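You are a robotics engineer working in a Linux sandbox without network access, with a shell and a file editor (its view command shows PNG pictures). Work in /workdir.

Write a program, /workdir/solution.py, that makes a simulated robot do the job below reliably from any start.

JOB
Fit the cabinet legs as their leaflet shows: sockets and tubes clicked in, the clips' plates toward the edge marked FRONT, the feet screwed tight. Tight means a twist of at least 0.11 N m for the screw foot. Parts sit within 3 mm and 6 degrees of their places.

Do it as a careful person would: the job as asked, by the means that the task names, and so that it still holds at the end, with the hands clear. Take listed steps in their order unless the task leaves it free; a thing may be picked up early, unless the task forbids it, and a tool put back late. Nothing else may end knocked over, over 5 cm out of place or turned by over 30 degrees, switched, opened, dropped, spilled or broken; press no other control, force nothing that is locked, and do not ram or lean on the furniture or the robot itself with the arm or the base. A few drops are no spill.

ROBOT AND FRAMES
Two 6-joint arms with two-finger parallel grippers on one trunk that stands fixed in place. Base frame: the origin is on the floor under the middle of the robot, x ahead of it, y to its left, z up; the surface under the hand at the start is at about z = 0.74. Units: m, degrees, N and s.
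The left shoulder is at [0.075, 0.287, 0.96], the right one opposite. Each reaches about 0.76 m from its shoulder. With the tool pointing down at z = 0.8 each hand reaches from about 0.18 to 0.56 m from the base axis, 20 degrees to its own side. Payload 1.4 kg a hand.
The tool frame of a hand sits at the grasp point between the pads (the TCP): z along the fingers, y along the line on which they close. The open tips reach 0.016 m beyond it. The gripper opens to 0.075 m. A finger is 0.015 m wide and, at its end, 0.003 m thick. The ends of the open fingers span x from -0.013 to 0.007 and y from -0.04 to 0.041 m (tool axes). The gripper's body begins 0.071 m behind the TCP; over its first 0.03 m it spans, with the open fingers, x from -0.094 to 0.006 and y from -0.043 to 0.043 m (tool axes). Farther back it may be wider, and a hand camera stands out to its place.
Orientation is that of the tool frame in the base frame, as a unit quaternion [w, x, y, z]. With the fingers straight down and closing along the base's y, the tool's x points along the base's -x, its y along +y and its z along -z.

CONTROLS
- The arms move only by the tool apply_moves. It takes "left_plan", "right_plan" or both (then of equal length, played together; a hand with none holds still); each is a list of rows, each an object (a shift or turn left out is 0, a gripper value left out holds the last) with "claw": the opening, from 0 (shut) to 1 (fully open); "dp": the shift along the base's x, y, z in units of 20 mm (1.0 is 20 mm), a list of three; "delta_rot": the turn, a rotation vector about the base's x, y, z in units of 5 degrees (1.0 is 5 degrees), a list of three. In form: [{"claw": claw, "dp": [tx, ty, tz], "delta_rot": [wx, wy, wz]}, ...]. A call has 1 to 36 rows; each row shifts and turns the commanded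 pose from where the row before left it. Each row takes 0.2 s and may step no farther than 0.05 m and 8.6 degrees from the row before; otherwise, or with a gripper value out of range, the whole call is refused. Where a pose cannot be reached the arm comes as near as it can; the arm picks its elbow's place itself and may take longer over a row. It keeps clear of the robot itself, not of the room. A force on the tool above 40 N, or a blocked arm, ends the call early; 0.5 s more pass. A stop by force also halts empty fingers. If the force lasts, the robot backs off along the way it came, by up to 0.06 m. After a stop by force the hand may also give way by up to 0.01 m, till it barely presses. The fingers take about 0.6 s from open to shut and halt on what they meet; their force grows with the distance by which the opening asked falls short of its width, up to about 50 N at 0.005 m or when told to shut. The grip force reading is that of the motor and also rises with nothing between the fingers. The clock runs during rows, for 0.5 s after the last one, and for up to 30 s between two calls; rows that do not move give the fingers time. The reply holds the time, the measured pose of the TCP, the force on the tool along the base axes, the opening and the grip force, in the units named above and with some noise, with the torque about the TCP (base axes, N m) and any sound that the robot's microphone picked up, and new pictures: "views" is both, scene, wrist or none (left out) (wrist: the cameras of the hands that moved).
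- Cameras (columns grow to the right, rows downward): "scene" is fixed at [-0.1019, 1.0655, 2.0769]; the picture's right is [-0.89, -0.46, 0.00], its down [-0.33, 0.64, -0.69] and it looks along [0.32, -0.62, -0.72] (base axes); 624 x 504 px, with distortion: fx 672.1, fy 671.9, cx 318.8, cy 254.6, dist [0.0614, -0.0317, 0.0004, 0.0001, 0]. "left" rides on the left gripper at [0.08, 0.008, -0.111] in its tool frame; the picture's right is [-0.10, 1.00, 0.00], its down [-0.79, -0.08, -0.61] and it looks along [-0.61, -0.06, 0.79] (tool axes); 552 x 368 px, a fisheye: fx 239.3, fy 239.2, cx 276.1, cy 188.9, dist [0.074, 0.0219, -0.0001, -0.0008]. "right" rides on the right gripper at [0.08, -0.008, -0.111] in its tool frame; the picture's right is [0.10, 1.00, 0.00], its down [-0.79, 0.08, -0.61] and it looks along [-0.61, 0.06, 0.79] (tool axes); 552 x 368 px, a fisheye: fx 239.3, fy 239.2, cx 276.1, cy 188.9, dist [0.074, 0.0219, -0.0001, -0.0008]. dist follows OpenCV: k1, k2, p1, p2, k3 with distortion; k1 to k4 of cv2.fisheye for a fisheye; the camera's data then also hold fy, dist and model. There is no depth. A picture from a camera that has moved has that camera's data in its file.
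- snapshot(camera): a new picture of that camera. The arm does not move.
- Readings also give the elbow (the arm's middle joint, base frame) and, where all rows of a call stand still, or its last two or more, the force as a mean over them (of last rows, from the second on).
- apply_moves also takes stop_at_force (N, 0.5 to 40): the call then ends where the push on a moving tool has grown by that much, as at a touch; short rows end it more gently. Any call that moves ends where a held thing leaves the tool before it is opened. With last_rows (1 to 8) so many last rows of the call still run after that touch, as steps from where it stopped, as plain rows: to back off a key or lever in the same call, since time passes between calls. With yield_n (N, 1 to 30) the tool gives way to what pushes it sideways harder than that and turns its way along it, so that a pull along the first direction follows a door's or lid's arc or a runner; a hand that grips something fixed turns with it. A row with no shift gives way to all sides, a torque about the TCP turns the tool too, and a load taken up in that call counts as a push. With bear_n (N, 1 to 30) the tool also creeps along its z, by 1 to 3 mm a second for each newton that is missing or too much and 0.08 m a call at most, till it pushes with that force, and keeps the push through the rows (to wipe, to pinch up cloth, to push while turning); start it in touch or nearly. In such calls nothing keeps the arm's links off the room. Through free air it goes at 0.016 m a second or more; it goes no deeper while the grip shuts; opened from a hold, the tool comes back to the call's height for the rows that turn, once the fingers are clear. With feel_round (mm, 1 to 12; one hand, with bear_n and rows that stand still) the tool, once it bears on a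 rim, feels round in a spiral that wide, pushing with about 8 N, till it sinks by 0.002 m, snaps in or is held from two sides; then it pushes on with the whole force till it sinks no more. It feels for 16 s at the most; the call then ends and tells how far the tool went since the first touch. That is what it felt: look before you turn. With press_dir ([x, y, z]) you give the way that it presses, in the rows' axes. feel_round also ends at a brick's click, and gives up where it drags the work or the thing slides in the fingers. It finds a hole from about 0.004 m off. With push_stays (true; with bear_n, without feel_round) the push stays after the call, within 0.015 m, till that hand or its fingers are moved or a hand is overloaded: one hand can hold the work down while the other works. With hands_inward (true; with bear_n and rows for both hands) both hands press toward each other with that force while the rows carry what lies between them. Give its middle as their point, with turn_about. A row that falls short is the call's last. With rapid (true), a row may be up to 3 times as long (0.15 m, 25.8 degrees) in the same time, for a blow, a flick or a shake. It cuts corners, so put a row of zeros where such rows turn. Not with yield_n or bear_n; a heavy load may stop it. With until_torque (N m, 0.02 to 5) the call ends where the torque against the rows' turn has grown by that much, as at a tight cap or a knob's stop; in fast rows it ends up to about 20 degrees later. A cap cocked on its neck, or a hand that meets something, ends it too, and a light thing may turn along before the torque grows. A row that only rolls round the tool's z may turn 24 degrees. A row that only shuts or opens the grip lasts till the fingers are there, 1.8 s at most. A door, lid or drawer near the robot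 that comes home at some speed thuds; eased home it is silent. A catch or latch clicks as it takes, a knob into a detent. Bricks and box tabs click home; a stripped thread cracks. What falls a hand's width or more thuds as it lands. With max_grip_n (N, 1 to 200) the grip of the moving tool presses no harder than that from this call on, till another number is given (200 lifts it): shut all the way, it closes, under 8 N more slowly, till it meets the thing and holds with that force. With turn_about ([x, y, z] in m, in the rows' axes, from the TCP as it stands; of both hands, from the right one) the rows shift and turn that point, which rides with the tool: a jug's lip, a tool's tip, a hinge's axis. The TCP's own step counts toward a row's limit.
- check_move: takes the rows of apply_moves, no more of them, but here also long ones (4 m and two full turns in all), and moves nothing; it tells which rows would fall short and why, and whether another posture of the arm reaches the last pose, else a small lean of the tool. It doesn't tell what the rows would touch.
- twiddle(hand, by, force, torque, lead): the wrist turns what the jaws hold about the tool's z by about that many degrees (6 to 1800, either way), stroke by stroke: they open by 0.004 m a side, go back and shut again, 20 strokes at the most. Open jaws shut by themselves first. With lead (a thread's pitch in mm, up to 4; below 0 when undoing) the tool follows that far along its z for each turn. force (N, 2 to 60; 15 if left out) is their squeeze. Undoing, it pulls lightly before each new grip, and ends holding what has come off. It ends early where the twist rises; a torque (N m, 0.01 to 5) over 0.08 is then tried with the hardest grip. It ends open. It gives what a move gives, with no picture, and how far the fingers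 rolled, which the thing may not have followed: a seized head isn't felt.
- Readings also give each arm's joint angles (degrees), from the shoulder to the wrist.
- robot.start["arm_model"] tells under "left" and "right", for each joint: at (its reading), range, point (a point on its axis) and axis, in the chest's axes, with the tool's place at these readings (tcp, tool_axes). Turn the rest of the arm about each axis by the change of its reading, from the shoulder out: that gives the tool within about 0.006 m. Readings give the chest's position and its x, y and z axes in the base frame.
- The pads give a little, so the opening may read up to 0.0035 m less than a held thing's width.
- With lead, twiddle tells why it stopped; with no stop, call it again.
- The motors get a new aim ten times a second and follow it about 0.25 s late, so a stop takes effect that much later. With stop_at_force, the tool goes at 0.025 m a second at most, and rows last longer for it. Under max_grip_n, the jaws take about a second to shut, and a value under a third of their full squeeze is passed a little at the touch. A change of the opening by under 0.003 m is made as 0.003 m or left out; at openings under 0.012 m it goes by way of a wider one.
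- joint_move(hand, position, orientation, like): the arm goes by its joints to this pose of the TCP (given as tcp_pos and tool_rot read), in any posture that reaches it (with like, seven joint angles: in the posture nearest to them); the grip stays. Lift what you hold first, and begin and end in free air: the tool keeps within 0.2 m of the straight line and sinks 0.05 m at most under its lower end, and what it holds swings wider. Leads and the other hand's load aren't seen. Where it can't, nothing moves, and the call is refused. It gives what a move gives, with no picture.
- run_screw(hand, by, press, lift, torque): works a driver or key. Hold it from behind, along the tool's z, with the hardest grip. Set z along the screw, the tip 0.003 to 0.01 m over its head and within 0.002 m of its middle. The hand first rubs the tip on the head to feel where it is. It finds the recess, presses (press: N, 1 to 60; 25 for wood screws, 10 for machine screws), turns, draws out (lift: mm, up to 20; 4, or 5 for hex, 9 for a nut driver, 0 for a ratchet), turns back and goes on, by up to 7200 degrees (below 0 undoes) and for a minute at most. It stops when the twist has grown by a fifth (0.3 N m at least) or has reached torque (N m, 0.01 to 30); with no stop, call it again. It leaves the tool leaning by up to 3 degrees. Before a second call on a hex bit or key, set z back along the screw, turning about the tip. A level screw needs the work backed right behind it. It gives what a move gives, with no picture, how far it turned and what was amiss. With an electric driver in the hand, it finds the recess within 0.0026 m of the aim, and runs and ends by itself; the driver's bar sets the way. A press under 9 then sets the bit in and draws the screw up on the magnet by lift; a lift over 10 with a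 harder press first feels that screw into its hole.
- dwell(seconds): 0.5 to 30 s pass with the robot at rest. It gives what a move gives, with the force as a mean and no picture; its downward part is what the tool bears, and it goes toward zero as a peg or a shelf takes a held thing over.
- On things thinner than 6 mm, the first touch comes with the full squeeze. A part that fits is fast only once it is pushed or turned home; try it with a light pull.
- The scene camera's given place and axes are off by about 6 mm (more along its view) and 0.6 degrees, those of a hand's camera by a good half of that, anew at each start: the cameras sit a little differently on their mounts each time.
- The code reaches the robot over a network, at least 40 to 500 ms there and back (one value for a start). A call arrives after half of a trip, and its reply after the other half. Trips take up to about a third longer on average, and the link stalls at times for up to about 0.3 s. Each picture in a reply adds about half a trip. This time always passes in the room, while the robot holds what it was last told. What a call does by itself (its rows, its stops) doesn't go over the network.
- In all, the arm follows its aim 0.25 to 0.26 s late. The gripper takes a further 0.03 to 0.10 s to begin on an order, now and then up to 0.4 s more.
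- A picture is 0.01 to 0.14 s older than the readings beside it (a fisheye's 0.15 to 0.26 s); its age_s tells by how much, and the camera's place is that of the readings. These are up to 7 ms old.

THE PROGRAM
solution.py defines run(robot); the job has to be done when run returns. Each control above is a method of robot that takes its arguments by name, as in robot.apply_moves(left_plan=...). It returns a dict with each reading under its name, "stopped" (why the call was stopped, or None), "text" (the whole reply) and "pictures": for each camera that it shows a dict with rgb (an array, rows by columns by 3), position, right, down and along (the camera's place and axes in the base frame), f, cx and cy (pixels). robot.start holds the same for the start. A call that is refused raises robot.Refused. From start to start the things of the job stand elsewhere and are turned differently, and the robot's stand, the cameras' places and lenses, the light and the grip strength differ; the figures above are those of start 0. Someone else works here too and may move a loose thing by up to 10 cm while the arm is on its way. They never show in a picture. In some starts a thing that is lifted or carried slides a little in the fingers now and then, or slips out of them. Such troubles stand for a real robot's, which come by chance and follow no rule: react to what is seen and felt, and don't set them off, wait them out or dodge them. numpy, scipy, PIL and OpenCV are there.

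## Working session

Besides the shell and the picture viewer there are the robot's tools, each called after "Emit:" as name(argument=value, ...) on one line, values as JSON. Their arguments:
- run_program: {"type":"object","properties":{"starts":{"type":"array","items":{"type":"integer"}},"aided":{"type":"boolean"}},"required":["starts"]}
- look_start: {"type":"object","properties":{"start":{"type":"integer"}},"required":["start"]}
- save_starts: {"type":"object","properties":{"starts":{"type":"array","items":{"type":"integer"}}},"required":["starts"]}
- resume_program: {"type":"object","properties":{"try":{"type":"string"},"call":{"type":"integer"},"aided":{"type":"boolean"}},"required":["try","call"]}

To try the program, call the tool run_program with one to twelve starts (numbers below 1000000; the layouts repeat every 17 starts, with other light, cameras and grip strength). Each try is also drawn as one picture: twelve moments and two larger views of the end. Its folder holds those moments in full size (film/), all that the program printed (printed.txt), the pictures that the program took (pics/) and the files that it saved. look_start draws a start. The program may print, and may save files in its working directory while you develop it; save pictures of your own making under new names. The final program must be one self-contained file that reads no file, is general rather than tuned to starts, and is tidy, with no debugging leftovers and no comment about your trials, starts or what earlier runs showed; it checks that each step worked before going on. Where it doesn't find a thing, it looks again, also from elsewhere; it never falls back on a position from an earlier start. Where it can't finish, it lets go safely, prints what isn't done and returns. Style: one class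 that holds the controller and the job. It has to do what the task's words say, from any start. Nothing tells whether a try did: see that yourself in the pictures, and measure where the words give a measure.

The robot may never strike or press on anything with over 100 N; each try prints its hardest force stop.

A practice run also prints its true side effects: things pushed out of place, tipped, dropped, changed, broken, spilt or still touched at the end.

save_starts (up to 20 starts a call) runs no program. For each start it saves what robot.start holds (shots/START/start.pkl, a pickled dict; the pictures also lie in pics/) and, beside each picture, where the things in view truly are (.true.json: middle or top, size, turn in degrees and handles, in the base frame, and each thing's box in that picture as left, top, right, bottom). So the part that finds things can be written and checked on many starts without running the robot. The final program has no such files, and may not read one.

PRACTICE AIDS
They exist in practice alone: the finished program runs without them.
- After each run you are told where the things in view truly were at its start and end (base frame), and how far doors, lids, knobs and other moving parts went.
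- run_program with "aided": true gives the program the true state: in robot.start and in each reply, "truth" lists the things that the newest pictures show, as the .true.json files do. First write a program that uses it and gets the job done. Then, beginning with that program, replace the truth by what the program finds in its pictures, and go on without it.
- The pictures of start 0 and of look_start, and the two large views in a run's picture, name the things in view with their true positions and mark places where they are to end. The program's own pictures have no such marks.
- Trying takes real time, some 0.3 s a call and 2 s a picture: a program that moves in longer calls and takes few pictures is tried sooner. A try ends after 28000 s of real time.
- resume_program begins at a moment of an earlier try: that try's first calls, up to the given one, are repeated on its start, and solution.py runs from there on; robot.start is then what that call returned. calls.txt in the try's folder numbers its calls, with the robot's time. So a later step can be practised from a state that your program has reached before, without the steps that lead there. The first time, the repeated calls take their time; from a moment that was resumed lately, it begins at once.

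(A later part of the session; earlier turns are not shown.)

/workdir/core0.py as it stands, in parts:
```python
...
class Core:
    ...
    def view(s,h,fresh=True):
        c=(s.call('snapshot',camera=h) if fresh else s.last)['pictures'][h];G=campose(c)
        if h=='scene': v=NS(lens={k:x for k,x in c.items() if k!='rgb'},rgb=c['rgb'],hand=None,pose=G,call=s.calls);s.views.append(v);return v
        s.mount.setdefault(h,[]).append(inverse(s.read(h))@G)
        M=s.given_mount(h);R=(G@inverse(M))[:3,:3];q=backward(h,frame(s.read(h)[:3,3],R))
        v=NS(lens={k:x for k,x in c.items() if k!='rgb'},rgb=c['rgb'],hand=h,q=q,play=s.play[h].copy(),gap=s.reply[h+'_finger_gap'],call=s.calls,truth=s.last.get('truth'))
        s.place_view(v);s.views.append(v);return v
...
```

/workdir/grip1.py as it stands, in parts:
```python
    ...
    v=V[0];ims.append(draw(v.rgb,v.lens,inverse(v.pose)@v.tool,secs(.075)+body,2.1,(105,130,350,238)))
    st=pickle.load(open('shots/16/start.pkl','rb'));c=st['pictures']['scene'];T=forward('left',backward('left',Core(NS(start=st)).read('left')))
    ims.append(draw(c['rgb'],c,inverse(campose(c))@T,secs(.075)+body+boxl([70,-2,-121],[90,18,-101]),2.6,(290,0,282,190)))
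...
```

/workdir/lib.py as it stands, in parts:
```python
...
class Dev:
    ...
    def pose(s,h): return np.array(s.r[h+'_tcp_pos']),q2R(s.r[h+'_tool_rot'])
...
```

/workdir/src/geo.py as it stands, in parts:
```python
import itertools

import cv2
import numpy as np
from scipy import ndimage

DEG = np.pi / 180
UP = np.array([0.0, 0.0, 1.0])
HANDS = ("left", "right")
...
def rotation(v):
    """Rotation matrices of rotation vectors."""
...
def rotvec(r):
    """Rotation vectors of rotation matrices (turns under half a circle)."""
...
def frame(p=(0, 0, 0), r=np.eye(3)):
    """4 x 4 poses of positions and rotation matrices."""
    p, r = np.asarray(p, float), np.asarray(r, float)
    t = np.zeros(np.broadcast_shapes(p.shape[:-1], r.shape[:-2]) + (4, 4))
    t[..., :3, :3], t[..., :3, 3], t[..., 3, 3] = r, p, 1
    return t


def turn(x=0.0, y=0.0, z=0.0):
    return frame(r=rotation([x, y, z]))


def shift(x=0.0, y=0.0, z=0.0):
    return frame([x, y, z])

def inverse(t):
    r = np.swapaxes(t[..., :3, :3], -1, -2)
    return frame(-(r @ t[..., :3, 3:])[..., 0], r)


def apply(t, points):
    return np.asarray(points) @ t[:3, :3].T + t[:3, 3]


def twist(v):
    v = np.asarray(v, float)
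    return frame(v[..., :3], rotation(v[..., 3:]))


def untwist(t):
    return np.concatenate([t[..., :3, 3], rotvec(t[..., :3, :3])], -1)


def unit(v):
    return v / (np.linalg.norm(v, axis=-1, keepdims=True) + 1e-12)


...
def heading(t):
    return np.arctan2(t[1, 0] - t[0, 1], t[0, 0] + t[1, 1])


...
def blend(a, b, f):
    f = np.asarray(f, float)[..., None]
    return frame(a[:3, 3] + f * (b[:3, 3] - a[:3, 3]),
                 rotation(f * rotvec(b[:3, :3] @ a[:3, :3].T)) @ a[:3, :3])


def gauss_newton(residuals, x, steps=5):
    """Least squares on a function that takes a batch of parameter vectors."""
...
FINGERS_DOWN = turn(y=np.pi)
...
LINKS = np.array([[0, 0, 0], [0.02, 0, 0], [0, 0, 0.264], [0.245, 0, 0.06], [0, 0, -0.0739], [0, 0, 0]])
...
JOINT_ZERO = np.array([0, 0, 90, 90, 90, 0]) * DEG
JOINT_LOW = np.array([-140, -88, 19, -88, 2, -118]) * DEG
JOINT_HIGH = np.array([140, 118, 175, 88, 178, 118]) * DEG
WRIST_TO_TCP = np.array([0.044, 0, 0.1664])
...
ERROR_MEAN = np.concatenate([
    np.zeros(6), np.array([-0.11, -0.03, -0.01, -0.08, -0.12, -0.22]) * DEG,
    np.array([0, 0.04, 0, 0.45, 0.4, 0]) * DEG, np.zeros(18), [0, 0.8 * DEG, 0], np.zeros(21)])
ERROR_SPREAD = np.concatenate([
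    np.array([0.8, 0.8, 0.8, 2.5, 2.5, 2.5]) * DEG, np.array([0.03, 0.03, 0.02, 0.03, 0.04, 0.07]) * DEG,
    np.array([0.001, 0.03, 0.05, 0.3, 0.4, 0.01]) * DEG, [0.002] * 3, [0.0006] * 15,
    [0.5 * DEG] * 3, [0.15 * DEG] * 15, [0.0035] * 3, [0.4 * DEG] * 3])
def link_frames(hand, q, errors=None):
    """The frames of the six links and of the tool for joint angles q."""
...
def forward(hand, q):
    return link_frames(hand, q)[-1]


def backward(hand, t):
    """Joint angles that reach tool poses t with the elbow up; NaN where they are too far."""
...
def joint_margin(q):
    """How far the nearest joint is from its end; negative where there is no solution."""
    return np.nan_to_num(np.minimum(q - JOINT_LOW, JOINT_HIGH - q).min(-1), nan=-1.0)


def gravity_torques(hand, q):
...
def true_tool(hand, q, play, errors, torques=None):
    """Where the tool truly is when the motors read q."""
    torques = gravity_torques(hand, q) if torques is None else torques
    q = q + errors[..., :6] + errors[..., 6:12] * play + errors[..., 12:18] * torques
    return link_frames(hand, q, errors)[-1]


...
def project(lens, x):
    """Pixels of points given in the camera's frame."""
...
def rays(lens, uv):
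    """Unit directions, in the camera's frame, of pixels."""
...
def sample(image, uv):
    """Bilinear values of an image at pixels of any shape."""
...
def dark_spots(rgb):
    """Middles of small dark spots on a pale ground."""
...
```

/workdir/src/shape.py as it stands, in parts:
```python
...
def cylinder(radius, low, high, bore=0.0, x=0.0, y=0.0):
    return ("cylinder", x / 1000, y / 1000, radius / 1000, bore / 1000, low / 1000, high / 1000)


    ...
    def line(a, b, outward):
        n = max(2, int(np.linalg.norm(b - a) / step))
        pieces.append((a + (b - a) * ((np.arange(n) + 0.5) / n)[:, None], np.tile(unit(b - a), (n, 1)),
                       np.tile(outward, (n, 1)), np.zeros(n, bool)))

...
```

```bash
cd /workdir
python3 - <<'EOF'
import re
s=open('/workdir/src/geo.py').read()
s=s.replace('''import itertools

import cv2
import numpy as np
from scipy import ndimage
''','''"""Fits four cabinet legs to their floor panel: sockets, tubes, plinth clips and screw feet.

The hand cameras are calibrated against the panel's holes. Parts are found by their shapes, grasped,
measured again in the fingers and fitted in the leaflet's order; every step is checked before the next.
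"""
import itertools
from types import SimpleNamespace

import cv2
import numpy as np
from scipy import ndimage
from scipy.sparse.csgraph import shortest_path
from scipy.spatial.transform import Rotation
''')
s=s.replace('''def apply(t, points):
    return np.asarray(points) @ t[:3, :3].T + t[:3, 3]''','''def apply(t, points):
    """Points moved by a pose, or by each of several poses."""
    if t.ndim == 2:
        return np.asarray(points) @ t[:3, :3].T + t[:3, 3]
    return np.asarray(points) @ np.swapaxes(t[..., :3, :3], -1, -2) + t[..., None, :3, 3]''')
s=s.replace('''def turn(x=0.0, y=0.0, z=0.0):
    return frame(r=rotation([x, y, z]))


def shift(x=0.0, y=0.0, z=0.0):
    return frame([x, y, z])''','''def turn(x=0.0, y=0.0, z=0.0):
    return frame(r=rotation(np.stack(np.broadcast_arrays(x, y, z), -1)))


def shift(x=0.0, y=0.0, z=0.0):
    return frame(np.stack(np.broadcast_arrays(x, y, z), -1))''')
s=s.replace("JOINT_LOW = np.array([-140, -88, 19, -88, 2, -118]) * DEG","JOINT_LOW = np.array([-140, -88, 30, -88, 25, -118]) * DEG").replace("JOINT_HIGH = np.array([140, 118, 175, 88, 178, 118]) * DEG","JOINT_HIGH = np.array([140, 118, 175, 88, 155, 118]) * DEG")
s=s.replace("[0.002] * 3, [0.0006] * 15","[0.002, 0.002, 0.004], [0.0006] * 15")
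open('/workdir/src/geo.py','w').write(s)
EOF
cat > src/model.py <<'EOF'
from src.shape import *


def distance(solids, points):
    """How far points are from the solids; negative inside. Bores count as filled."""
    nearest = np.full(points.shape[:-1], np.inf)
    for solid in solids:
        if solid[0] == "box":
            gap = np.maximum(solid[1] - points, points - solid[2])
        else:
            _, x, y, radius, _, low, high = solid
            gap = np.stack([np.hypot(points[..., 0] - x, points[..., 1] - y) - radius,
                            np.maximum(low - points[..., 2], points[..., 2] - high)], -1)
        nearest = np.minimum(nearest, np.linalg.norm(np.maximum(gap, 0), axis=-1) + np.minimum(gap.max(-1), 0))
    return nearest


def surface(solids):
    """Points spread over the outside of the solids."""
    points = []
    for solid in solids:
        if solid[0] == "box":
            points += itertools.product(*zip(solid[1], solid[2]))
            continue
        _, x, y, radius, _, low, high = solid
        for a in np.linspace(0, 2 * np.pi, 4 if radius < 0.005 else 12, endpoint=False):
            points += [(x + radius * np.cos(a), y + radius * np.sin(a), z)
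                       for z in np.linspace(low, high, 2 + int((high - low) / 0.03))]
    return np.array(points)


# ---------------------------------------------------------------- the kit and the gripper (mm)

TABLE = 0.74
PANEL_TOP = TABLE + 0.018
LEGS = np.array([[-0.125, -0.072], [0.125, -0.072], [-0.125, 0.072], [0.125, 0.072]])  # the front pair first
PEGS = np.array([[-0.014, -0.014], [-0.014, 0.014], [0.014, -0.014], [0.014, 0.014]])
HOLES = np.c_[(LEGS[:, None] + PEGS).reshape(-1, 2), np.zeros(16)]
LABEL = np.array([0, -0.099, 0])

SOLIDS = {
    "socket": [cylinder(29, 9, 13), cylinder(18.85, 13, 37.6)]
    + [cylinder(4.4, 0, 9, x=x, y=y) for x, y in 1000 * PEGS],
    "tube": [cylinder(13.8, 0, 23), cylinder(15.85, 23, 84.3)],
    "clip": [cylinder(20.9, 0, 15.7, 16.6), box((-5.7, 5.7), (-32.3, -20), (0, 15.7)),
             box((-20.7, 20.7), (-35.8, -32.3), (0, 21.7))],
    "foot": [cylinder(9, 0, 25), cylinder(23.85, 25, 36.8)],
    "panel": [box((-170.2, 170.2), (-118.3, 118.3), (-17, 0))],
    "block": [box((-60, 60), (-60, 60), (0, 26.5))]}
RINGS = {"socket": [(0.0142, 0.0376)], "tube": [(0.0105, 0.0843)], "foot": [(0.0188, 0.0378)]}
SURFACES = {kind: surface(solids) for kind, solids in SOLIDS.items()}

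# Sections of a finger: place along it, its two edges and its thickness.
FINGER = np.array([[16, -2, 7, 3], [0, -13, 7, 6], [-20, -30, 7, 11], [-40, -56, 7, 18],
                   [-55, -85, 7, 25], [-71, -90, 7, 25]]) / 1000
ROBOT_STAND = [box((-100, 163), (-435, 435), (813, 851))] + [
    cylinder(56, 851, 990, x=60, y=y) for y in (-300, 300)]


def hand_spheres(gap):
    """Middles and radii of spheres that fill out the gripper at this opening, in the tool frame."""
    spheres = []
    for z in np.array([16, 8, 0, -10, -20, -30, -42, -55, -71]) / 1000:
        low, high, thick = (np.interp(-z, -FINGER[:, 0], FINGER[:, k]) for k in (1, 2, 3))
        spheres += [(x, side * (gap / 2 + y), z, 0) for x in np.linspace(low, high, int((high - low) / 0.016) + 2)
                    for side in (-1, 1) for y in (0, thick)]
    spheres += [(x, y, -0.088, 0.019) for x in np.linspace(-0.08, -0.008, 4) for y in np.linspace(-0.034, 0.034, 4)]
    spheres += [(-0.044, 0, z, 0.038) for z in (-0.125, -0.166)]
    spheres += [(x, 0, -0.135, 0.014) for x in (0, 0.03, 0.055)] + [(0.085, 0, -0.122, 0.024)]
    return np.array(spheres)


def hand_mask(lens, mount, gap):
    """Where a hand's camera sees its own gripper, or nothing."""
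    rows, columns = np.mgrid[:lens["size"][0], :lens["size"][1]]
    mask = (np.hypot(columns - lens["cx"], rows - lens["cy"]) > 1.15 * lens["f"]).astype(np.uint8)
    mask[:2] = mask[-2:] = 1
    hulls = [list(itertools.product((-0.094, 0.006), (-0.05, 0, 0.05), (-0.066, -0.13)))]
    for side, i in itertools.product((-1, 1), range(len(FINGER) - 1)):
        hulls.append([(x, side * (gap / 2 + y), z) for z, low, high, thick in FINGER[i:i + 2]
                      for x in (low, high) for y in (0, thick)])
    for hull in hulls:
        corners = project(lens, apply(inverse(mount), hull)).round().astype(np.int32)
        cv2.fillConvexPoly(mask, cv2.convexHull(corners), 1)
    return cv2.dilate(mask, np.ones((7, 7), np.uint8)).astype(np.float32)


def tool_pose(place, yaw=0.0, lean=0.0):
    """The tool at a place; with a lean the fingers point away from the camera's side."""
    return frame(place) @ turn(z=yaw) @ turn(y=-np.asarray(lean)) @ FINGERS_DOWN


CELL = 0.005
MAP_CORNER = np.array([0.1, -0.8, TABLE + CELL / 2])
MAP = MAP_CORNER + CELL * np.moveaxis(np.mgrid[:150, :280, :1], 0, -1)[:, :, 0]
OPEN = 0.075
EOF
cat > src/c1_motion.py <<'EOF'
from src.model import *


class LegFitter:
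    """The controller and the job."""

    def __init__(self, robot):
        self.robot = robot
        self.reply = robot.start
        self.random = np.random.default_rng(0)
        self.errors = {hand: ERROR_MEAN.copy() for hand in HANDS}
        self.play = {hand: np.zeros(6) for hand in HANDS}
        self.aim = {hand: self.reading(hand) for hand in HANDS}
        self.joints = {hand: backward(hand, self.aim[hand]) for hand in HANDS}
        self.held = {hand: None for hand in HANDS}
        self.mounts = {hand: [] for hand in HANDS}
        self.lens = {}
        self.views = []
        self.panel = None
        self.loose = []
        self.fitted = {}
        self.heard = ""
        self.set_heights(np.where(MAP[..., 0] > 0.56, 1.05, 0.85))
        for hand in HANDS:
            self.look(hand, robot.start["pictures"][hand])

    # ------------------------------------------------------------ talking to the robot

    def call(self, name, **arguments):
        reply = getattr(self.robot, name)(**arguments)
        self.called(name, reply)  # DBG
        if "left_tcp_pos" in reply:
            self.reply = reply
            self.heard += " ".join(line for line in reply["text"].splitlines() if line.startswith("heard"))
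            for hand in HANDS:
                q = backward(hand, self.reading(hand))
                if np.isfinite(q).all():
                    moved = (q - self.joints[hand]) / np.maximum(-ERROR_MEAN[6:12], 1e-3)
                    self.play[hand], self.joints[hand] = np.clip(self.play[hand] + moved, -1, 1), q
        return reply

    def reading(self, hand):
        w, x, y, z = self.reply[hand + "_tool_rot"]
        return frame(self.reply[hand + "_tcp_pos"], Rotation.from_quat([x, y, z, w]).as_matrix())

    def tool(self, hand):
        """Where the tool truly is."""
        return true_tool(hand, self.joints[hand], self.play[hand], self.errors[hand])

    def gap(self, hand):
        return self.reply[hand + "_finger_gap"]

    def command_for(self, hand, tools):
        """What to command so that the tool truly gets to these poses."""
        commands = tools
        for _ in range(3):
            q = backward(hand, commands)
            step = inverse(true_tool(hand, q, 0, self.errors[hand])) @ tools
            commands = commands @ np.where(np.isfinite(step), step, np.eye(4))
        return commands

    def follow(self, hand, commands, claw=None, **options):
        """Plays commanded poses as rows; tells why they were stopped, if they were."""
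        commands, last, rows = list(commands), self.aim[hand], []
        for command in commands:
            step = untwist(inverse(last) @ command)
            count = int(max(np.linalg.norm(step[:3]) / 0.045, np.linalg.norm(step[3:]) / (8.3 * DEG))) + 1
            rows += list(blend(last, command, np.arange(1, count + 1) / count))
            last = command
        for first in range(0, len(rows), 36):
            poses = [self.aim[hand]] + rows[first:first + 36]
            plan = [{"dp": ((b[:3, 3] - a[:3, 3]) / 0.02).tolist(),
                     "delta_rot": (rotvec(b[:3, :3] @ a[:3, :3].T) / (5 * DEG)).tolist()}
                    for a, b in zip(poses, poses[1:])]
            if claw is not None:
                plan[0]["claw"] = claw
            stopped = self.call("apply_moves", **{hand + "_plan": plan}, **options)["stopped"]
            self.aim[hand] = self.reading(hand) if stopped else poses[-1]
            if stopped:
                self.show(hand, "STOP")  # DBG
                return stopped
        return None

    def glide(self, hand, goal, step=0.012, **options):
        """A straight move of the tool."""
        start = true_tool(hand, backward(hand, self.aim[hand]), 0, self.errors[hand])
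        way = untwist(inverse(start) @ goal)
        count = int(max(np.linalg.norm(way[:3]) / step, np.linalg.norm(way[3:]) / (5 * DEG))) + 1
        tools = blend(start, goal, np.arange(1, count + 1) / count)
        return self.follow(hand, self.command_for(hand, tools), **options)

    def settle(self, hand, goal, within=0.0005):
        """Makes up for the joints' friction till the tool rests at the goal."""
        for _ in range(5):
            now, aim = self.tool(hand), self.aim[hand]
            miss, skew = goal[:3, 3] - now[:3, 3], rotvec(goal[:3, :3] @ now[:3, :3].T)
            if (np.linalg.norm(miss) < within and np.linalg.norm(skew) < 0.6 * DEG) or np.linalg.norm(miss) > 0.012:
                return
            self.follow(hand, [frame(aim[:3, 3] + 0.7 * miss, rotation(0.7 * skew) @ aim[:3, :3])] * 2)

    def grip(self, hand, force):
        self.call("apply_moves", **{hand + "_plan": [{"claw": 0.0}]}, max_grip_n=force)

    def open(self, hand, gap=OPEN):
        self.call("apply_moves", **{hand + "_plan": [{"claw": min(gap / OPEN, 1.0)}]})
        self.held[hand] = None

    # ------------------------------------------------------------ keeping clear

    def set_heights(self, heights):
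        """Takes the heights of all that is not part of the job, and works out the distances from it."""
        levels = MAP_CORNER[2] + CELL * np.arange(70)
        self.heights = heights
        self.field = CELL * (ndimage.distance_transform_edt(levels > heights[..., None]) - 0.5).astype(np.float32)

    def things(self):
        """Kind and pose of everything of known shape that is not in a hand."""
        if self.panel is None:
            return []
        return ([SimpleNamespace(kind="panel", pose=self.panel)] + self.loose
                + [SimpleNamespace(kind=kind, pose=self.panel @ seat) for (kind, _), seat in self.fitted.items()])

    def room(self, points, things):
        """How far points are from the table, the things and all else on it."""
        cells = np.moveaxis((points - MAP_CORNER) / CELL, -1, 0)
        room = np.minimum(ndimage.map_coordinates(self.field, cells, order=1, mode="nearest"), points[..., 2] - TABLE)
        for thing in things:
            local = apply(inverse(thing.pose), points)
            near = (local ** 2).sum(-1) < (np.linalg.norm(SURFACES[thing.kind], axis=1).max() + 0.07) ** 2
            if near.any():
                room[near] = np.minimum(room[near], distance(SOLIDS[thing.kind], local[near]))
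        return room

    def reach(self, hand, tools):
        """How far the joints stay from their ends at these poses."""
        return joint_margin(backward(hand, tools) - self.errors[hand][:6])

    def clearance(self, hand, tools, gap, things=None, load=None):
        """The least room round the arm, and round its load, at each of these poses."""
        things = self.things() if things is None else things
        spheres = hand_spheres(gap)
        points, radii = apply(tools, spheres[:, :3]), spheres[:, 3]
        if load is not None:
            points = np.concatenate([points, apply(tools @ load.grasp, SURFACES[load.kind])], 1)
            radii = np.pad(radii, (0, points.shape[1] - len(radii)))
        links = link_frames(hand, np.nan_to_num(backward(hand, tools)))
        shoulder, elbow, wrist = (links[j][:, None, :3, 3] for j in (1, 2, 3))
        upper = elbow - shoulder
        along = np.clip(((points - shoulder) * upper).sum(-1) / LINKS[2, 2] ** 2, 0, 1)[..., None]
        own = np.minimum(np.linalg.norm(points - shoulder - along * upper, axis=-1) - 0.039,
                         distance(ROBOT_STAND, points))
        forearm = elbow + np.linspace(0, 1, 5)[:, None] * (wrist - elbow)
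        return np.minimum((np.minimum(self.room(points, things), own) - radii).min(1),
                          self.room(forearm, things).min(1) - 0.045)

    def route(self, hand, goal):
        """Joint angles along a clear way to the goal, or None."""
        ends = np.array([backward(hand, self.aim[hand]), backward(hand, self.command_for(hand, goal))])
        if not np.isfinite(ends).all():
            return None

        def room(q):
            return self.clearance(hand, true_tool(hand, q, 0, self.errors[hand]), self.gap(hand), load=self.held[hand])

        def between(a, b):
            count = int(np.abs((b - a) * [1, 1, 1, 0.6, 0.6, 0.3]).max() / (2 * DEG)) + 2
            return a + np.linspace(0, 1, count)[:, None] * (b - a)

        def clear(i, j):
            q = between(nodes[i], nodes[j])
            gone = np.linalg.norm(forward(hand, q)[:, None, :3, 3] - forward(hand, ends)[:, :3, 3], axis=-1)
            return (room(q) > np.minimum(0.016, (at_ends - 0.002 + 0.2 * gone).min(1))).all()

        at_ends, nodes = room(ends), ends
        if clear(0, 1):
            return [between(*ends)]
        for spread in (0.3, 1.0, 2.0):
            share = np.clip(self.random.uniform(-0.5, 1.5, (90, 1)), 0, 1)
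            tools = forward(hand, ends[0] + share * (ends[1] - ends[0]))
            tools[:, :3, 3] += self.random.normal(0, 0.03 * spread, (90, 3)) + self.random.uniform(0, 0.13, (90, 1)) * UP
            extra = backward(hand, tools @ twist(self.random.normal(0, 0.2 * spread, (90, 6)) * [0, 0, 0, 1, 1, 2]))
            extra = extra[joint_margin(extra) > 3 * DEG]
            nodes = np.vstack([ends, extra[room(extra) > 0.022][:30]])
            cost, checked = np.linalg.norm((nodes[:, None] - nodes) * [1, 1, 1, 0.5, 0.5, 0.3], axis=-1) + 0.1, set()
            for _ in range(50):
                lengths, before = shortest_path(cost, indices=1, return_predecessors=True)
                if np.isinf(lengths[0]):
                    break
                way = [0]
                while way[-1] != 1:
                    way.append(before[way[-1]])
                for i, j in zip(way, way[1:]):
                    if (i, j) not in checked and not clear(i, j):
                        cost[i, j] = cost[j, i] = np.inf
                        break
                    checked.add((i, j))
                else:
                    return [between(nodes[i], nodes[j]) for i, j in zip(way, way[1:])]
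        return None

    def travel(self, hand, goal):
        """Takes the tool to the goal by a clear way, with the other arm out of it; tells whether it got there."""
        other = HANDS[hand == "left"]
        if abs(self.aim[other][1, 3]) < 0.4 or self.aim[other][2, 3] < 0.95:
            self.park(other)
        return self.swing(hand, goal)

    def swing(self, hand, goal):
        stretches = self.route(hand, goal)
        if stretches is None:
            self.log("no route", hand, goal[:3, 3])  # DBG
            return False
        commands = []
        for q in stretches:
            commands += list(forward(hand, q[::-2][::-1])) + [forward(hand, q[-1])]
        return self.follow(hand, commands) is None

    def park(self, hand):
        side = 1 if hand == "left" else -1
        return self.swing(hand, tool_pose([0.26, side * 0.46, 0.98], side * 0.6, 0.1))
EOF
cat > src/c2_sight.py <<'EOF'
from src.model import *


class LegFitter:

    # ------------------------------------------------------------ pictures and calibration

    def look(self, hand, picture=None):
        """Takes a picture with a hand's camera."""
        if picture is None:
            picture = self.call("snapshot", camera=hand)["pictures"][hand]
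        axes = Rotation.from_matrix(np.array([picture["right"], picture["down"], picture["along"]]).T)
        camera = frame(picture["position"], axes.as_matrix())
        self.mounts[hand].append(inverse(self.reading(hand)) @ camera)
        self.lens[hand] = {key: picture[key] for key in ("model", "f", "fy", "cx", "cy", "dist")}
        self.lens[hand]["size"] = picture["rgb"].shape
        read = frame(self.reading(hand)[:3, 3], (camera @ inverse(self.given_mount(hand)))[:3, :3])
        view = SimpleNamespace(hand=hand, rgb=picture["rgb"], lens=self.lens[hand], q=backward(hand, read),
                               play=self.play[hand], gap=self.gap(hand), seen=None)
        self.place_view(view)
        self.views.append(view)
        self.looked(view)  # DBG
        return view

    def given_mount(self, hand):
        mounts = np.array(self.mounts[hand])
        return frame(mounts[:, :3, 3].mean(0), Rotation.from_matrix(mounts[:, :3, :3]).mean().as_matrix())

    def mount(self, hand):
        """The camera's true pose in the tool frame."""
        return self.given_mount(hand) @ twist(self.errors[hand][54:])

    def place_view(self, view):
        view.tool = true_tool(view.hand, view.q, view.play, self.errors[view.hand])
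        view.pose = view.tool @ self.mount(view.hand)
        view.blind = hand_mask(view.lens, self.mount(view.hand), view.gap)

    def look_around(self, hand, points, count, earlier=(), lowest=0.86):
        """Yields pictures that show the points from ways that the earlier ones did not."""
        number = 2500
        tools = tool_pose(points[self.random.integers(len(points), size=number)],
                          self.random.uniform(-2.6, 2.6, number), self.random.uniform(-0.35, 0.65, number))
        tools = tools @ shift(self.random.uniform(-0.06, 0.03, number), self.random.normal(0, 0.07, number),
                              -self.random.uniform(0.11, 0.27, number))
        tools = tools[(self.reach(hand, tools) > 7 * DEG) & (tools[:, 2, 3] > lowest)][:400]
        tools = tools[self.clearance(hand, tools, OPEN) > 0.02]
        cameras = np.concatenate([tools @ self.mount(hand)] + [view.pose[None] for view in earlier])
        local = apply(inverse(cameras), points)
        hidden = sample(hand_mask(self.lens[hand], self.mount(hand), OPEN), project(self.lens[hand], local))
        worth = (hidden < 0.5) * np.minimum(1, 0.3 / np.linalg.norm(local, axis=-1)) ** 2
        ways = unit(cameras[:, None, :3, 3] - points)
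        novelty, untried = np.ones(worth.shape), list(range(len(tools)))

        def count_in(i):
            novelty[:] *= 1 - 0.9 * worth[i] * np.exp(-((ways - ways[i]) ** 2).sum(-1) / 0.25)

        for i in range(len(tools), len(cameras)):
            count_in(i)
        while count and untried:
            best = untried.pop(np.argmax((worth * novelty).sum(1)[untried]))
            if self.travel(hand, tools[best]):
                count_in(best)
                count -= 1
                yield self.look(hand)

    def sight_holes(self, view, panel):
        """Works out the camera's pose over the panel from two or more of its groups of four holes."""
        camera, spots = inverse(panel) @ view.pose, dark_spots(view.rgb)
        ways = rays(view.lens, spots) @ camera[:3, :3].T
        spots, ways = spots[ways[:, 2] < -0.15], ways[ways[:, 2] < -0.15]
        flat = (camera[:3, 3] - ways * camera[2, 3] / ways[:, 2:])[:, :2]
        holes, pixels = [], []
        for leg, middle in enumerate(LEGS):
            near = np.flatnonzero(np.linalg.norm(flat - middle, axis=1) < 0.075)[:12]
            for four in map(list, itertools.combinations(near, 4)):
                square = flat[four] - flat[four].mean(0)
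                order = 2 * (square[:, 0] > 0) + (square[:, 1] > 0)
                if len(set(order)) == 4 and np.abs(square - PEGS[order]).max() < 0.0055:
                    holes += list(4 * leg + order)
                    pixels += list(spots[four])
                    break
        if len(holes) < 8:
            return False

        def residuals(x):
            return (project(view.lens, apply(inverse(camera @ twist(x)), HOLES[holes])) - pixels).reshape(len(x), -1)

        x, information = gauss_newton(residuals, np.zeros(6), 8)
        if not np.sqrt(np.mean(residuals(x[None]) ** 2)) < 0.35:
            return False
        view.seen, view.doubt = camera @ twist(x), np.linalg.inv(information) * 0.15 ** 2
        return True

    def label_guesses(self, view):
        """Poses of the panel that would explain the blue patches in a picture."""
        plane = MAP * [1, 1, 0] + PANEL_TOP * UP
        pixels = project(view.lens, apply(inverse(view.pose), plane))
        colour = sample(cv2.GaussianBlur(view.rgb.astype(np.float32), (0, 0), 1), pixels)
        blue = ((colour[..., 2] - colour[..., 0]) > 0.17 * (colour[..., 2] + colour[..., 0]) + 6) & (
            sample(view.blind, pixels) < 0.5)
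        labels, count = ndimage.label(ndimage.binary_closing(blue, iterations=2))
        for i in range(1, count + 1):
            patch = plane[labels == i]
            if 0.0015 < len(patch) * CELL ** 2 < 0.008:
                along = np.linalg.svd(patch - patch.mean(0), full_matrices=False)[2][0]
                for yaw in np.arctan2(along[1], along[0]) + np.array([0, np.pi]):
                    yield frame(patch.mean(0)) @ turn(z=yaw) @ frame(-LABEL)

    def find_panel(self):
        """Finds the panel by its label and its holes."""
        ground = tool_pose(MAP[30:90:6, 90:200:6].reshape(-1, 3))[:, :3, 3]
        searches = [self.look_around(hand, ground, 3, self.views[2:]) for hand in HANDS * 3]
        for view in itertools.chain(self.views[:2], *searches):
            for guess in self.label_guesses(view):
                if self.sight_holes(view, guess):
                    found = view.pose @ inverse(view.seen)
                    middle = apply(found, [0, 0, 0]) - view.pose[:3, 3]
                    middle = view.pose[:3, 3] + middle * (PANEL_TOP - view.pose[2, 3]) / middle[2]
                    self.panel = frame(middle) @ turn(z=heading(found))
                    self.set_heights(np.where(MAP[..., 0] > middle[0] + 0.2, 1.05, 0.85))
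                    return True
        return False

    def calibrate(self, hand):
        """Takes pictures of the holes from many postures and fits the arm's errors to them."""
        for view in self.look_around(hand, apply(self.panel, HOLES), 16):
            if self.sight_holes(view, self.panel):
                self.fit_errors()
            if sum(v.seen is not None and v.hand == hand for v in self.views) >= 9:
                break
        return sum(v.seen is not None and v.hand == hand for v in self.views) >= 5

    def fit_errors(self):
        sightings = {}
        for hand in HANDS:
            views = [view for view in self.views if view.hand == hand and view.seen is not None]
            if views:
                q, mount = np.array([view.q for view in views]), self.given_mount(hand)
                shaken = forward(hand, q[:, None] + np.diag([0.05, 0.04, 0.04, 0.07, 0.08, 0.12]) * DEG)
                shake = untwist(inverse(forward(hand, q) @ mount)[:, None] @ shaken @ mount)
                doubt = (np.array([view.doubt for view in views]) + np.swapaxes(shake, 1, 2) @ shake
                         + np.diag([0.0002] * 3 + [0.03 * DEG] * 3) ** 2)
                sightings[hand] = (q, np.array([view.play for view in views]), gravity_torques(hand, q), mount,
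                                   np.array([view.seen for view in views]), np.linalg.inv(np.linalg.cholesky(doubt)))

        def panel(x):
            return self.panel @ shift(0.01 * x[..., 120], 0.01 * x[..., 121]) @ turn(z=0.02 * x[..., 122])

        def errors(x, hand):
            return ERROR_MEAN + ERROR_SPREAD * (x[..., :60] if hand == "left" else x[..., 60:120])

        def residuals(x):
            terms = [x[:, :120], 0.01 * x[:, 120:]]
            for hand, (q, play, torques, mount, seen, weight) in sightings.items():
                e = errors(x, hand)[:, None]
                cameras = true_tool(hand, q, play, e, torques) @ mount @ twist(e[..., 54:])
                misses = untwist(inverse(cameras) @ panel(x)[:, None] @ seen)
                terms.append((weight @ misses[..., None]).reshape(len(x), -1))
            return np.hstack(terms)

        start = np.concatenate([(self.errors[hand] - ERROR_MEAN) / ERROR_SPREAD for hand in HANDS] + [np.zeros(3)])
        x, _ = gauss_newton(residuals, start, 4)
        self.calibrated = np.sqrt(np.mean(residuals(x[None])[0, 123:] ** 2)), np.linalg.norm(x[:120])  # DBG
        self.errors, self.panel = {hand: errors(x, hand) for hand in HANDS}, panel(x)
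        for view in self.views:
            self.place_view(view)

    def survey(self, hand):
        """Takes pictures of the table on a hand's side of the panel."""
        side = 1 if hand == "left" else -1
        ground = MAP[18:125:7, ::7].reshape(-1, 3)
        across = side * (ground[:, 1] - self.panel[1, 3])
        ground = ground[(across > 0.12) & (across < 0.5)]
        return list(self.look_around(hand, ground, 9, self.views))
EOF
cat > build.py <<'EOF'
import glob,re,sys
def build(final):
    out=''
    for f in ['geo','shape','model','colour']:
        try: s=open(f'/workdir/src/{f}.py').read()
        except FileNotFoundError: continue
        out+=re.sub(r'^from src\.\w+ import \*\n','',s)
    for i,f in enumerate(sorted(glob.glob('/workdir/src/c[0-9]*.py'))):
        s=re.sub(r'^from src\.\w+ import \*\n','',open(f).read())
        out+=s if i==0 else s.split('class LegFitter:\n',1)[1]
    if final: out=''.join(l for l in out.splitlines(True) if not l.rstrip().endswith('# DBG'))
    return out
open('/workdir/full.py','w').write(build(False))
if 'final' in sys.argv: open('/workdir/solution.py','w').write(build(True))
EOF
cat > dev.py <<'EOF'
import sys,pickle,time;sys.path.insert(0,'/workdir')
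from full import *
import full
np.set_printoptions(precision=4,suppress=True,linewidth=200)
class Dev(LegFitter):
    def __init__(s,robot):
        s.calls=0;s.now=robot.start.get('truth');s.truth0=s.now;s.t0=time.time();s.cpu0=time.process_time();LegFitter.__init__(s,robot)
    def log(s,*a):
        print('#%d %.0fs'%(s.calls,s.reply.get('time_s',0)),*a,file=open('dbg.txt','a') if s.robot is not None else sys.stdout)
    def called(s,name,r):
        s.calls+=1
        if 'truth' in r: s.now=r['truth']
    def looked(s,v): v.truth=s.now;v.call=s.calls
    def show(s,h,tag=''):
        r=s.reply;std=('time_s','chest','left_','right_','left joints','right joints','truth')
        T=s.tool(h);e=s.reading(h)
        s.log(tag,h,(T[:3,3]*1000).round(1),'lag',((s.aim[h][:3,3]-e[:3,3])*1000).round(1),'F',r[h+'_force'],'T',r[h+'_torque'],'gap',r[h+'_finger_gap'],r[h+'_gripper_force'],[l[:150] for l in r['text'].split('\n') if not l.startswith(std)])
    def save(s,name='state'):
        d={k:v for k,v in s.__dict__.items() if k not in('robot','field')};keep=[]
        for v in s.views: keep.append({k:v.__dict__.pop(k) for k in list(v.__dict__) if k in('blind','maps')})
        pickle.dump(d,open(name+'.pkl','wb'))
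        for v,k in zip(s.views,keep): v.__dict__.update(k)
        s.log('saved',name,'cpu %.0f real %.0f'%(time.process_time()-s.cpu0,time.time()-s.t0))
    @classmethod
    def load(c,robot,path):
        s=c.__new__(c);s.__dict__.update(pickle.load(open(path,'rb')));s.robot=robot;s.set_heights(s.heights)
        for v in s.views: s.place_view(v)
        s.t0=time.time();s.cpu0=time.process_time()
        return s
EOF
python3 build.py && cat > solution.py <<'EOF'
import sys;sys.path.insert(0,'/workdir')
from dev import *
def run(robot):
    s=Dev(robot)
    ok=s.find_panel();s.log('panel',ok,len(s.views),s.panel is not None and (s.panel[:3,3],heading(s.panel)/DEG))
    for h in HANDS:
        ok=s.calibrate(h);s.log('cal',h,ok,len(s.views),s.calibrated);s.survey(h)
    s.log(s.panel[:3,3],heading(s.panel)/DEG);s.save()
EOF
cat > fake.py <<'EOF'
# kinematic stand-in for syntax checks
from dev import *
st=pickle.load(open('shots/3/start.pkl','rb'))
class R: start=st
s=Dev(R());s.robot=None
for v in s.views:
    for g in s.label_guesses(v): print(v.hand,g[:3,3],heading(g)/DEG,s.sight_holes(v,g))
t=time.time();r=s.route('left',tool_pose([.3,-.05,.9],-1,.3));print([len(x) for x in r],time.time()-t)
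EOF
python3 fake.py
```

```text
[13] 0.007340431213378906
```

```bash
cd /workdir && cat > fake.py <<'EOF'
from dev import *
for i in range(17):
    st=pickle.load(open(f'shots/{i}/start.pkl','rb'))
    class R: start=st
    s=Dev(R());s.robot=None
    print(i,[(v.hand[0],(g[:2,3]*1000).round().tolist(),round(heading(g)/DEG),s.sight_holes(v,g)) for v in s.views for g in s.label_guesses(v)])
EOF
python3 fake.py
```

```text
0 [('l', [417.0, 12.0], -99, True), ('l', [222.0, 43.0], 81, True), ('r', [376.0, -18.0], -96, False), ('r', [179.0, 4.0], 84, False)]
1 [('l', [217.0, -106.0], 93, True), ('l', [414.0, -94.0], -87, True), ('r', [401.0, -92.0], -87, True), ('r', [204.0, -104.0], 93, False)]
2 [('l', [320.0, -90.0], -99, True), ('l', [124.0, -61.0], 81, True), ('r', [328.0, -94.0], -97, True), ('r', [132.0, -68.0], 83, True)]
3 []
4 []
5 [('l', [361.0, -174.0], -90, True), ('l', [164.0, -176.0], 90, False), ('r', [350.0, -160.0], -96, True), ('r', [153.0, -140.0], 84, True)]
6 [('l', [180.0, -16.0], 98, False), ('l', [376.0, 11.0], -82, False), ('r', [399.0, -67.0], -86, True), ('r', [201.0, -80.0], 94, True)]
7 []
8 [('r', [162.0, -168.0], 93, True), ('r', [359.0, -158.0], -87, True)]
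9 [('r', [432.0, -167.0], -90, True), ('r', [234.0, -166.0], 90, True)]
10 []
11 []
12 [('l', [153.0, -44.0], 95, True), ('l', [350.0, -25.0], -85, True), ('r', [350.0, -102.0], -98, True), ('r', [154.0, -75.0], 82, False)]
13 [('l', [406.0, 16.0], -89, True), ('l', [208.0, 14.0], 91, False), ('r', [374.0, -22.0], -93, True), ('r', [176.0, -13.0], 87, True)]
14 [('r', [381.0, -125.0], -90, True), ('r', [183.0, -124.0], 90, True)]
15 [('l', [154.0, -62.0], 97, True), ('l', [351.0, -39.0], -83, True), ('r', [146.0, -85.0], 93, True), ('r', [344.0, -73.0], -87, True)]
16 []
```

```bash
cd /workdir && python3 - <<'EOF'
s=open('src/c2_sight.py').read()
s=s.replace("< 0.075)[:12]","< 0.048)[:12]")
a=s.index("    def find_panel(self):");b=s.index("    def fit_errors(self):")
s=s[:a]+'''    def sightings(self, hand):
        return [view for view in self.views if view.hand == hand and view.seen is not None]

    def sight_panel(self, view):
        """Adds a picture to the calibration if it shows the holes; the first ones must show the label too."""
        guesses = [self.panel] if len(self.sightings(view.hand)) >= 2 else self.label_guesses(view)
        if not any(self.sight_holes(view, guess) for guess in guesses):
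            return False
        if self.panel is None:
            found = view.pose @ inverse(view.seen)
            self.panel = shift(*found[:2, 3], PANEL_TOP) @ turn(z=heading(found))
        self.fit_errors()
        return True

    def find_panel(self):
        ground = MAP[30:90:6, 90:200:6].reshape(-1, 3)
        searches = [self.look_around(hand, ground, 4) for hand in HANDS * 3]
        if not any(self.sight_panel(view) for view in itertools.chain(list(self.views), *searches)):
            return False
        self.set_heights(np.where(MAP[..., 0] > self.panel[0, 3] + 0.2, 1.05, 0.85))
        return True

    def calibrate(self, hand):
        """Takes pictures of the holes from many postures, to which the arm's errors are fitted."""
        for view in self.look_around(hand, apply(self.panel, np.vstack([HOLES, [LABEL] * 4])), 22):
            if self.sight_panel(view) and len(self.sightings(hand)) >= 9:
                break
        return len(self.sightings(hand)) >= 5

'''+s[b:]
s=s.replace("            views = [view for view in self.views if view.hand == hand and view.seen is not None]\n","            views = self.sightings(hand)\n")
open('src/c2_sight.py','w').write(s)
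EOF
python3 build.py; python3 fake.py | cut -c1-170 | head -8
```

```text
0 [('l', [417.0, 12.0], -99, True), ('l', [222.0, 43.0], 81, False), ('r', [376.0, -18.0], -96, False), ('r', [179.0, 4.0], 84, False)]
1 [('l', [217.0, -106.0], 93, False), ('l', [414.0, -94.0], -87, True), ('r', [401.0, -92.0], -87, True), ('r', [204.0, -104.0], 93, False)]
2 [('l', [320.0, -90.0], -99, True), ('l', [124.0, -61.0], 81, False), ('r', [328.0, -94.0], -97, True), ('r', [132.0, -68.0], 83, False)]
3 []
4 []
5 [('l', [361.0, -174.0], -90, True), ('l', [164.0, -176.0], 90, False), ('r', [350.0, -160.0], -96, True), ('r', [153.0, -140.0], 84, False)]
6 [('l', [180.0, -16.0], 98, False), ('l', [376.0, 11.0], -82, False), ('r', [399.0, -67.0], -86, True), ('r', [201.0, -80.0], 94, False)]
7 []
```

Emit:
run_program(starts=[20,22,24], aided=true)

```text
start 20: the program ran to its end; ended at 321 s after 120 calls; force stops 0; side effects: none; picture: runs/019_start20/film.png
truly, at the start (base frame, m): cabinet floor panel middle [0.439, -0.005, 0.749], turned 96.0 degrees; plinth clip middle [0.26, 0.343, 0.751], turned -76.0 degrees; plinth clip middle [0.273, 0.259, 0.751], turned -118.0 degrees; leg socket middle [0.545, 0.33, 0.759], turned -48.0 degrees; leg tube middle [0.447, 0.234, 0.756], turned 138.0 degrees; screw foot middle [0.392, -0.42, 0.759], turned 3.0 degrees; leg socket middle [0.528, -0.339, 0.759], turned -80.0 degrees; leg tube middle [0.432, 0.327, 0.782], turned -75.0 degrees; screw foot middle [0.642, -0.386, 0.759], turned 179.0 degrees; leg socket middle [0.585, 0.233, 0.759], turned -91.0 degrees; leg tube middle [0.376, 0.233, 0.782], turned -73.0 degrees; screw foot middle [0.329, -0.343, 0.76], turned 49.0 degrees; leg socket middle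 [0.578, -0.254, 0.759], turned -75.0 degrees; leg tube middle [0.369, 0.34, 0.782], turned -87.0 degrees; screw foot middle [0.42, -0.231, 0.766], turned -77.0 degrees; green lever breaker middle [0.375, -0.49, 0.778], turned -93.0 degrees
truly, at the end (base frame, m): cabinet floor panel middle [0.439, -0.005, 0.749], turned 96.0 degrees; plinth clip middle [0.26, 0.343, 0.751], turned -76.0 degrees; plinth clip middle [0.273, 0.259, 0.751], turned -118.0 degrees; leg socket middle [0.545, 0.33, 0.759], turned -48.0 degrees; leg tube middle [0.447, 0.234, 0.756], turned 138.0 degrees; screw foot middle [0.392, -0.42, 0.759], turned 3.0 degrees; leg socket middle [0.528, -0.339, 0.759], turned -80.0 degrees; leg tube middle [0.432, 0.327, 0.782], turned -75.0 degrees; screw foot middle [0.642, -0.386, 0.759], turned 179.0 degrees; leg socket middle [0.585, 0.233, 0.759], turned -91.0 degrees; leg tube middle [0.376, 0.233, 0.782], turned -73.0 degrees; screw foot middle [0.329, -0.343, 0.76], turned 49.0 degrees; leg socket middle [0.578, -0.254, 0.759], turned -75.0 degrees; leg tube middle [0.369, 0.34, 0.782], turned -87.0 degrees; screw foot middle [0.42, -0.231, 0.766], turned -77.0 degrees; thick pine block middle [0.39, -0.279, 0.753], turned -77.0 degrees

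start 22: the program ran to its end; ended at 189 s after 77 calls; force stops 0; side effects: none; picture: runs/019_start22/film.png
truly, at the start (base frame, m): cabinet floor panel middle [0.364, -0.15, 0.749], turned -90.0 degrees; plinth clip middle [0.213, 0.158, 0.751], turned -88.0 degrees; plinth clip middle [0.221, 0.079, 0.751], turned -73.0 degrees; leg socket middle [0.585, 0.153, 0.759], turned -133.0 degrees; leg tube middle [0.412, 0.074, 0.756], turned 53.0 degrees; screw foot middle [0.305, -0.55, 0.759], turned -92.0 degrees; leg socket middle [0.507, -0.532, 0.759], turned -51.0 degrees; leg tube middle [0.399, 0.183, 0.756], turned -113.0 degrees; screw foot middle [0.234, -0.477, 0.759], turned 97.0 degrees; leg socket middle [0.488, 0.067, 0.759], turned -87.0 degrees; leg tube middle [0.321, 0.096, 0.756], turned -131.0 degrees; screw foot middle [0.243, -0.362, 0.759], turned -5.0 degrees; leg socket middle [0.563, -0.437, 0.759], turned 89.0 degrees; leg tube middle [0.328, 0.17, 0.782], turned -91.0 degrees; screw foot middle [0.399, -0.567, 0.759], turned -38.0 degrees; thick pine block middle [0.345, -0.43, 0.753], turned -90.0 degrees
truly, at the end (base frame, m): cabinet floor panel middle [0.364, -0.15, 0.749], turned -90.0 degrees; plinth clip middle [0.213, 0.158, 0.751], turned -88.0 degrees; plinth clip middle [0.221, 0.079, 0.751], turned -73.0 degrees; leg socket middle [0.585, 0.153, 0.759], turned -133.0 degrees; leg tube middle [0.412, 0.074, 0.756], turned 53.0 degrees; screw foot middle [0.305, -0.55, 0.759], turned -92.0 degrees; leg socket middle [0.507, -0.532, 0.759], turned -51.0 degrees; leg tube middle [0.399, 0.183, 0.756], turned -113.0 degrees; screw foot middle [0.234, -0.477, 0.759], turned 97.0 degrees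; leg socket middle [0.488, 0.067, 0.759], turned -87.0 degrees; leg tube middle [0.321, 0.096, 0.756], turned -131.0 degrees; screw foot middle [0.243, -0.362, 0.759], turned -5.0 degrees; leg socket middle [0.563, -0.437, 0.759], turned 89.0 degrees; leg tube middle [0.328, 0.17, 0.782], turned -91.0 degrees; screw foot middle [0.399, -0.567, 0.759], turned -38.0 degrees; yellow lever breaker middle [0.31, -0.705, 0.778], turned -87.0 degrees

start 24: the program ran to its end; ended at 224 s after 86 calls; force stops 0; side effects: none; picture: runs/019_start24/film.png
truly, at the start (base frame, m): cabinet floor panel middle [0.445, -0.097, 0.749], turned -90.0 degrees; plinth clip middle [0.282, 0.23, 0.751], turned -65.0 degrees; plinth clip middle [0.322, 0.114, 0.751], turned -88.0 degrees; leg socket middle [0.637, 0.222, 0.759], turned -115.0 degrees; leg tube middle [0.467, 0.113, 0.782], turned -72.0 degrees; screw foot middle [0.452, -0.51, 0.759], turned -117.0 degrees; leg socket middle [0.538, -0.445, 0.759], turned -154.0 degrees; leg tube middle [0.432, 0.241, 0.756], turned 32.0 degrees; screw foot middle [0.433, -0.429, 0.757], turned 169.0 degrees; leg socket middle [0.537, 0.137, 0.759], turned -93.0 degrees; leg tube middle [0.413, 0.142, 0.782], turned -84.0 degrees; screw foot middle [0.292, -0.487, 0.759], turned -34.0 degrees; leg socket middle [0.543, -0.324, 0.759], turned -77.0 degrees; leg tube middle [0.372, 0.223, 0.782], turned -95.0 degrees; screw foot middle [0.281, -0.319, 0.759], turned 97.0 degrees; thick pine block middle [0.39, -0.354, 0.753], turned -82.0 degrees
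truly, at the end (base frame, m): cabinet floor panel middle [0.445, -0.097, 0.749], turned -90.0 degrees; plinth clip middle [0.282, 0.23, 0.751], turned -65.0 degrees; plinth clip middle [0.322, 0.114, 0.751], turned -88.0 degrees; leg socket middle [0.637, 0.222, 0.759], turned -115.0 degrees; leg tube middle [0.467, 0.113, 0.782], turned -72.0 degrees; screw foot middle [0.452, -0.51, 0.759], turned -117.0 degrees; leg socket middle [0.538, -0.445, 0.759], turned -154.0 degrees; leg tube middle [0.432, 0.241, 0.756], turned 32.0 degrees; screw foot middle [0.433, -0.429, 0.757], turned 169.0 degrees; leg socket middle [0.537, 0.137, 0.759], turned -93.0 degrees; leg tube middle [0.413, 0.142, 0.782], turned -84.0 degrees; screw foot middle [0.292, -0.487, 0.759], turned -34.0 degrees; leg socket middle [0.543, -0.324, 0.759], turned -77.0 degrees; leg tube middle [0.372, 0.223, 0.782], turned -95.0 degrees; screw foot middle [0.281, -0.319, 0.759], turned 97.0 degrees; green lever breaker middle [0.375, -0.59, 0.778], turned -93.0 degrees
```

```bash
cd /workdir; for R in $(ls -d runs/* | tail -3); do echo $R; cut -c1-250 $R/dbg.txt; done
```

```text
runs/019_start20
#42 118s panel True 21 (array([ 0.4332, -0.0016,  0.758 ]), np.float64(95.60135927775418))
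#58 157s cal left True 29 (np.float64(0.7347179764645104), np.float64(4.218686381068488))
#101 273s cal right True 50 (np.float64(0.7261429030987475), np.float64(5.877955153297155))
#120 320s [0.4365 0.0002 0.758 ] 97.02964764779566
#120 320s saved state cpu 8 real 185
runs/019_start22
#0 0s panel True 2 (array([ 0.3568, -0.1506,  0.758 ]), np.float64(-90.45635302274202))
#17 43s cal left True 10 (np.float64(0.9826831951896342), np.float64(5.46924909222333))
#36 87s STOP left [366.3 433.4 944.3] lag [0. 0. 0.] F [-5.8, -8.0, -1.2] T [0.02, 0.17, 0.07] gap 0.075 0.0 ['the left forearm leant on something, up to 21 N', 'stops so far: 1', 'stopped in row 9 (left hand): the arm was blocked; the commanded pose
#39 94s STOP left [300.7 453.  969.9] lag [0. 0. 0.] F [2.3, -2.0, 2.7] T [0.04, 0.11, 0.06] gap 0.075 0.1 ['the left forearm leant on something, up to 31 N', 'stops so far: 2', 'stopped in row 7 (left hand): the arm was blocked; the commanded pose i
#59 144s cal right True 30 (np.float64(1.188668400213861), np.float64(9.354825938785476))
#77 189s [ 0.3754 -0.138   0.758 ] -87.55780108284765
#77 189s saved state cpu 4 real 142
runs/019_start24
#0 0s panel True 2 (array([ 0.4518, -0.0942,  0.758 ]), np.float64(-90.45737696187466))
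#23 61s cal left True 13 (np.float64(0.6727802964705165), np.float64(3.878180502227907))
#68 177s cal right True 35 (np.float64(0.7228459207432522), np.float64(6.2091027951951645))
#86 223s [ 0.447  -0.0964  0.758 ] -90.50395637600514
#86 223s saved state cpu 5 real 134
```

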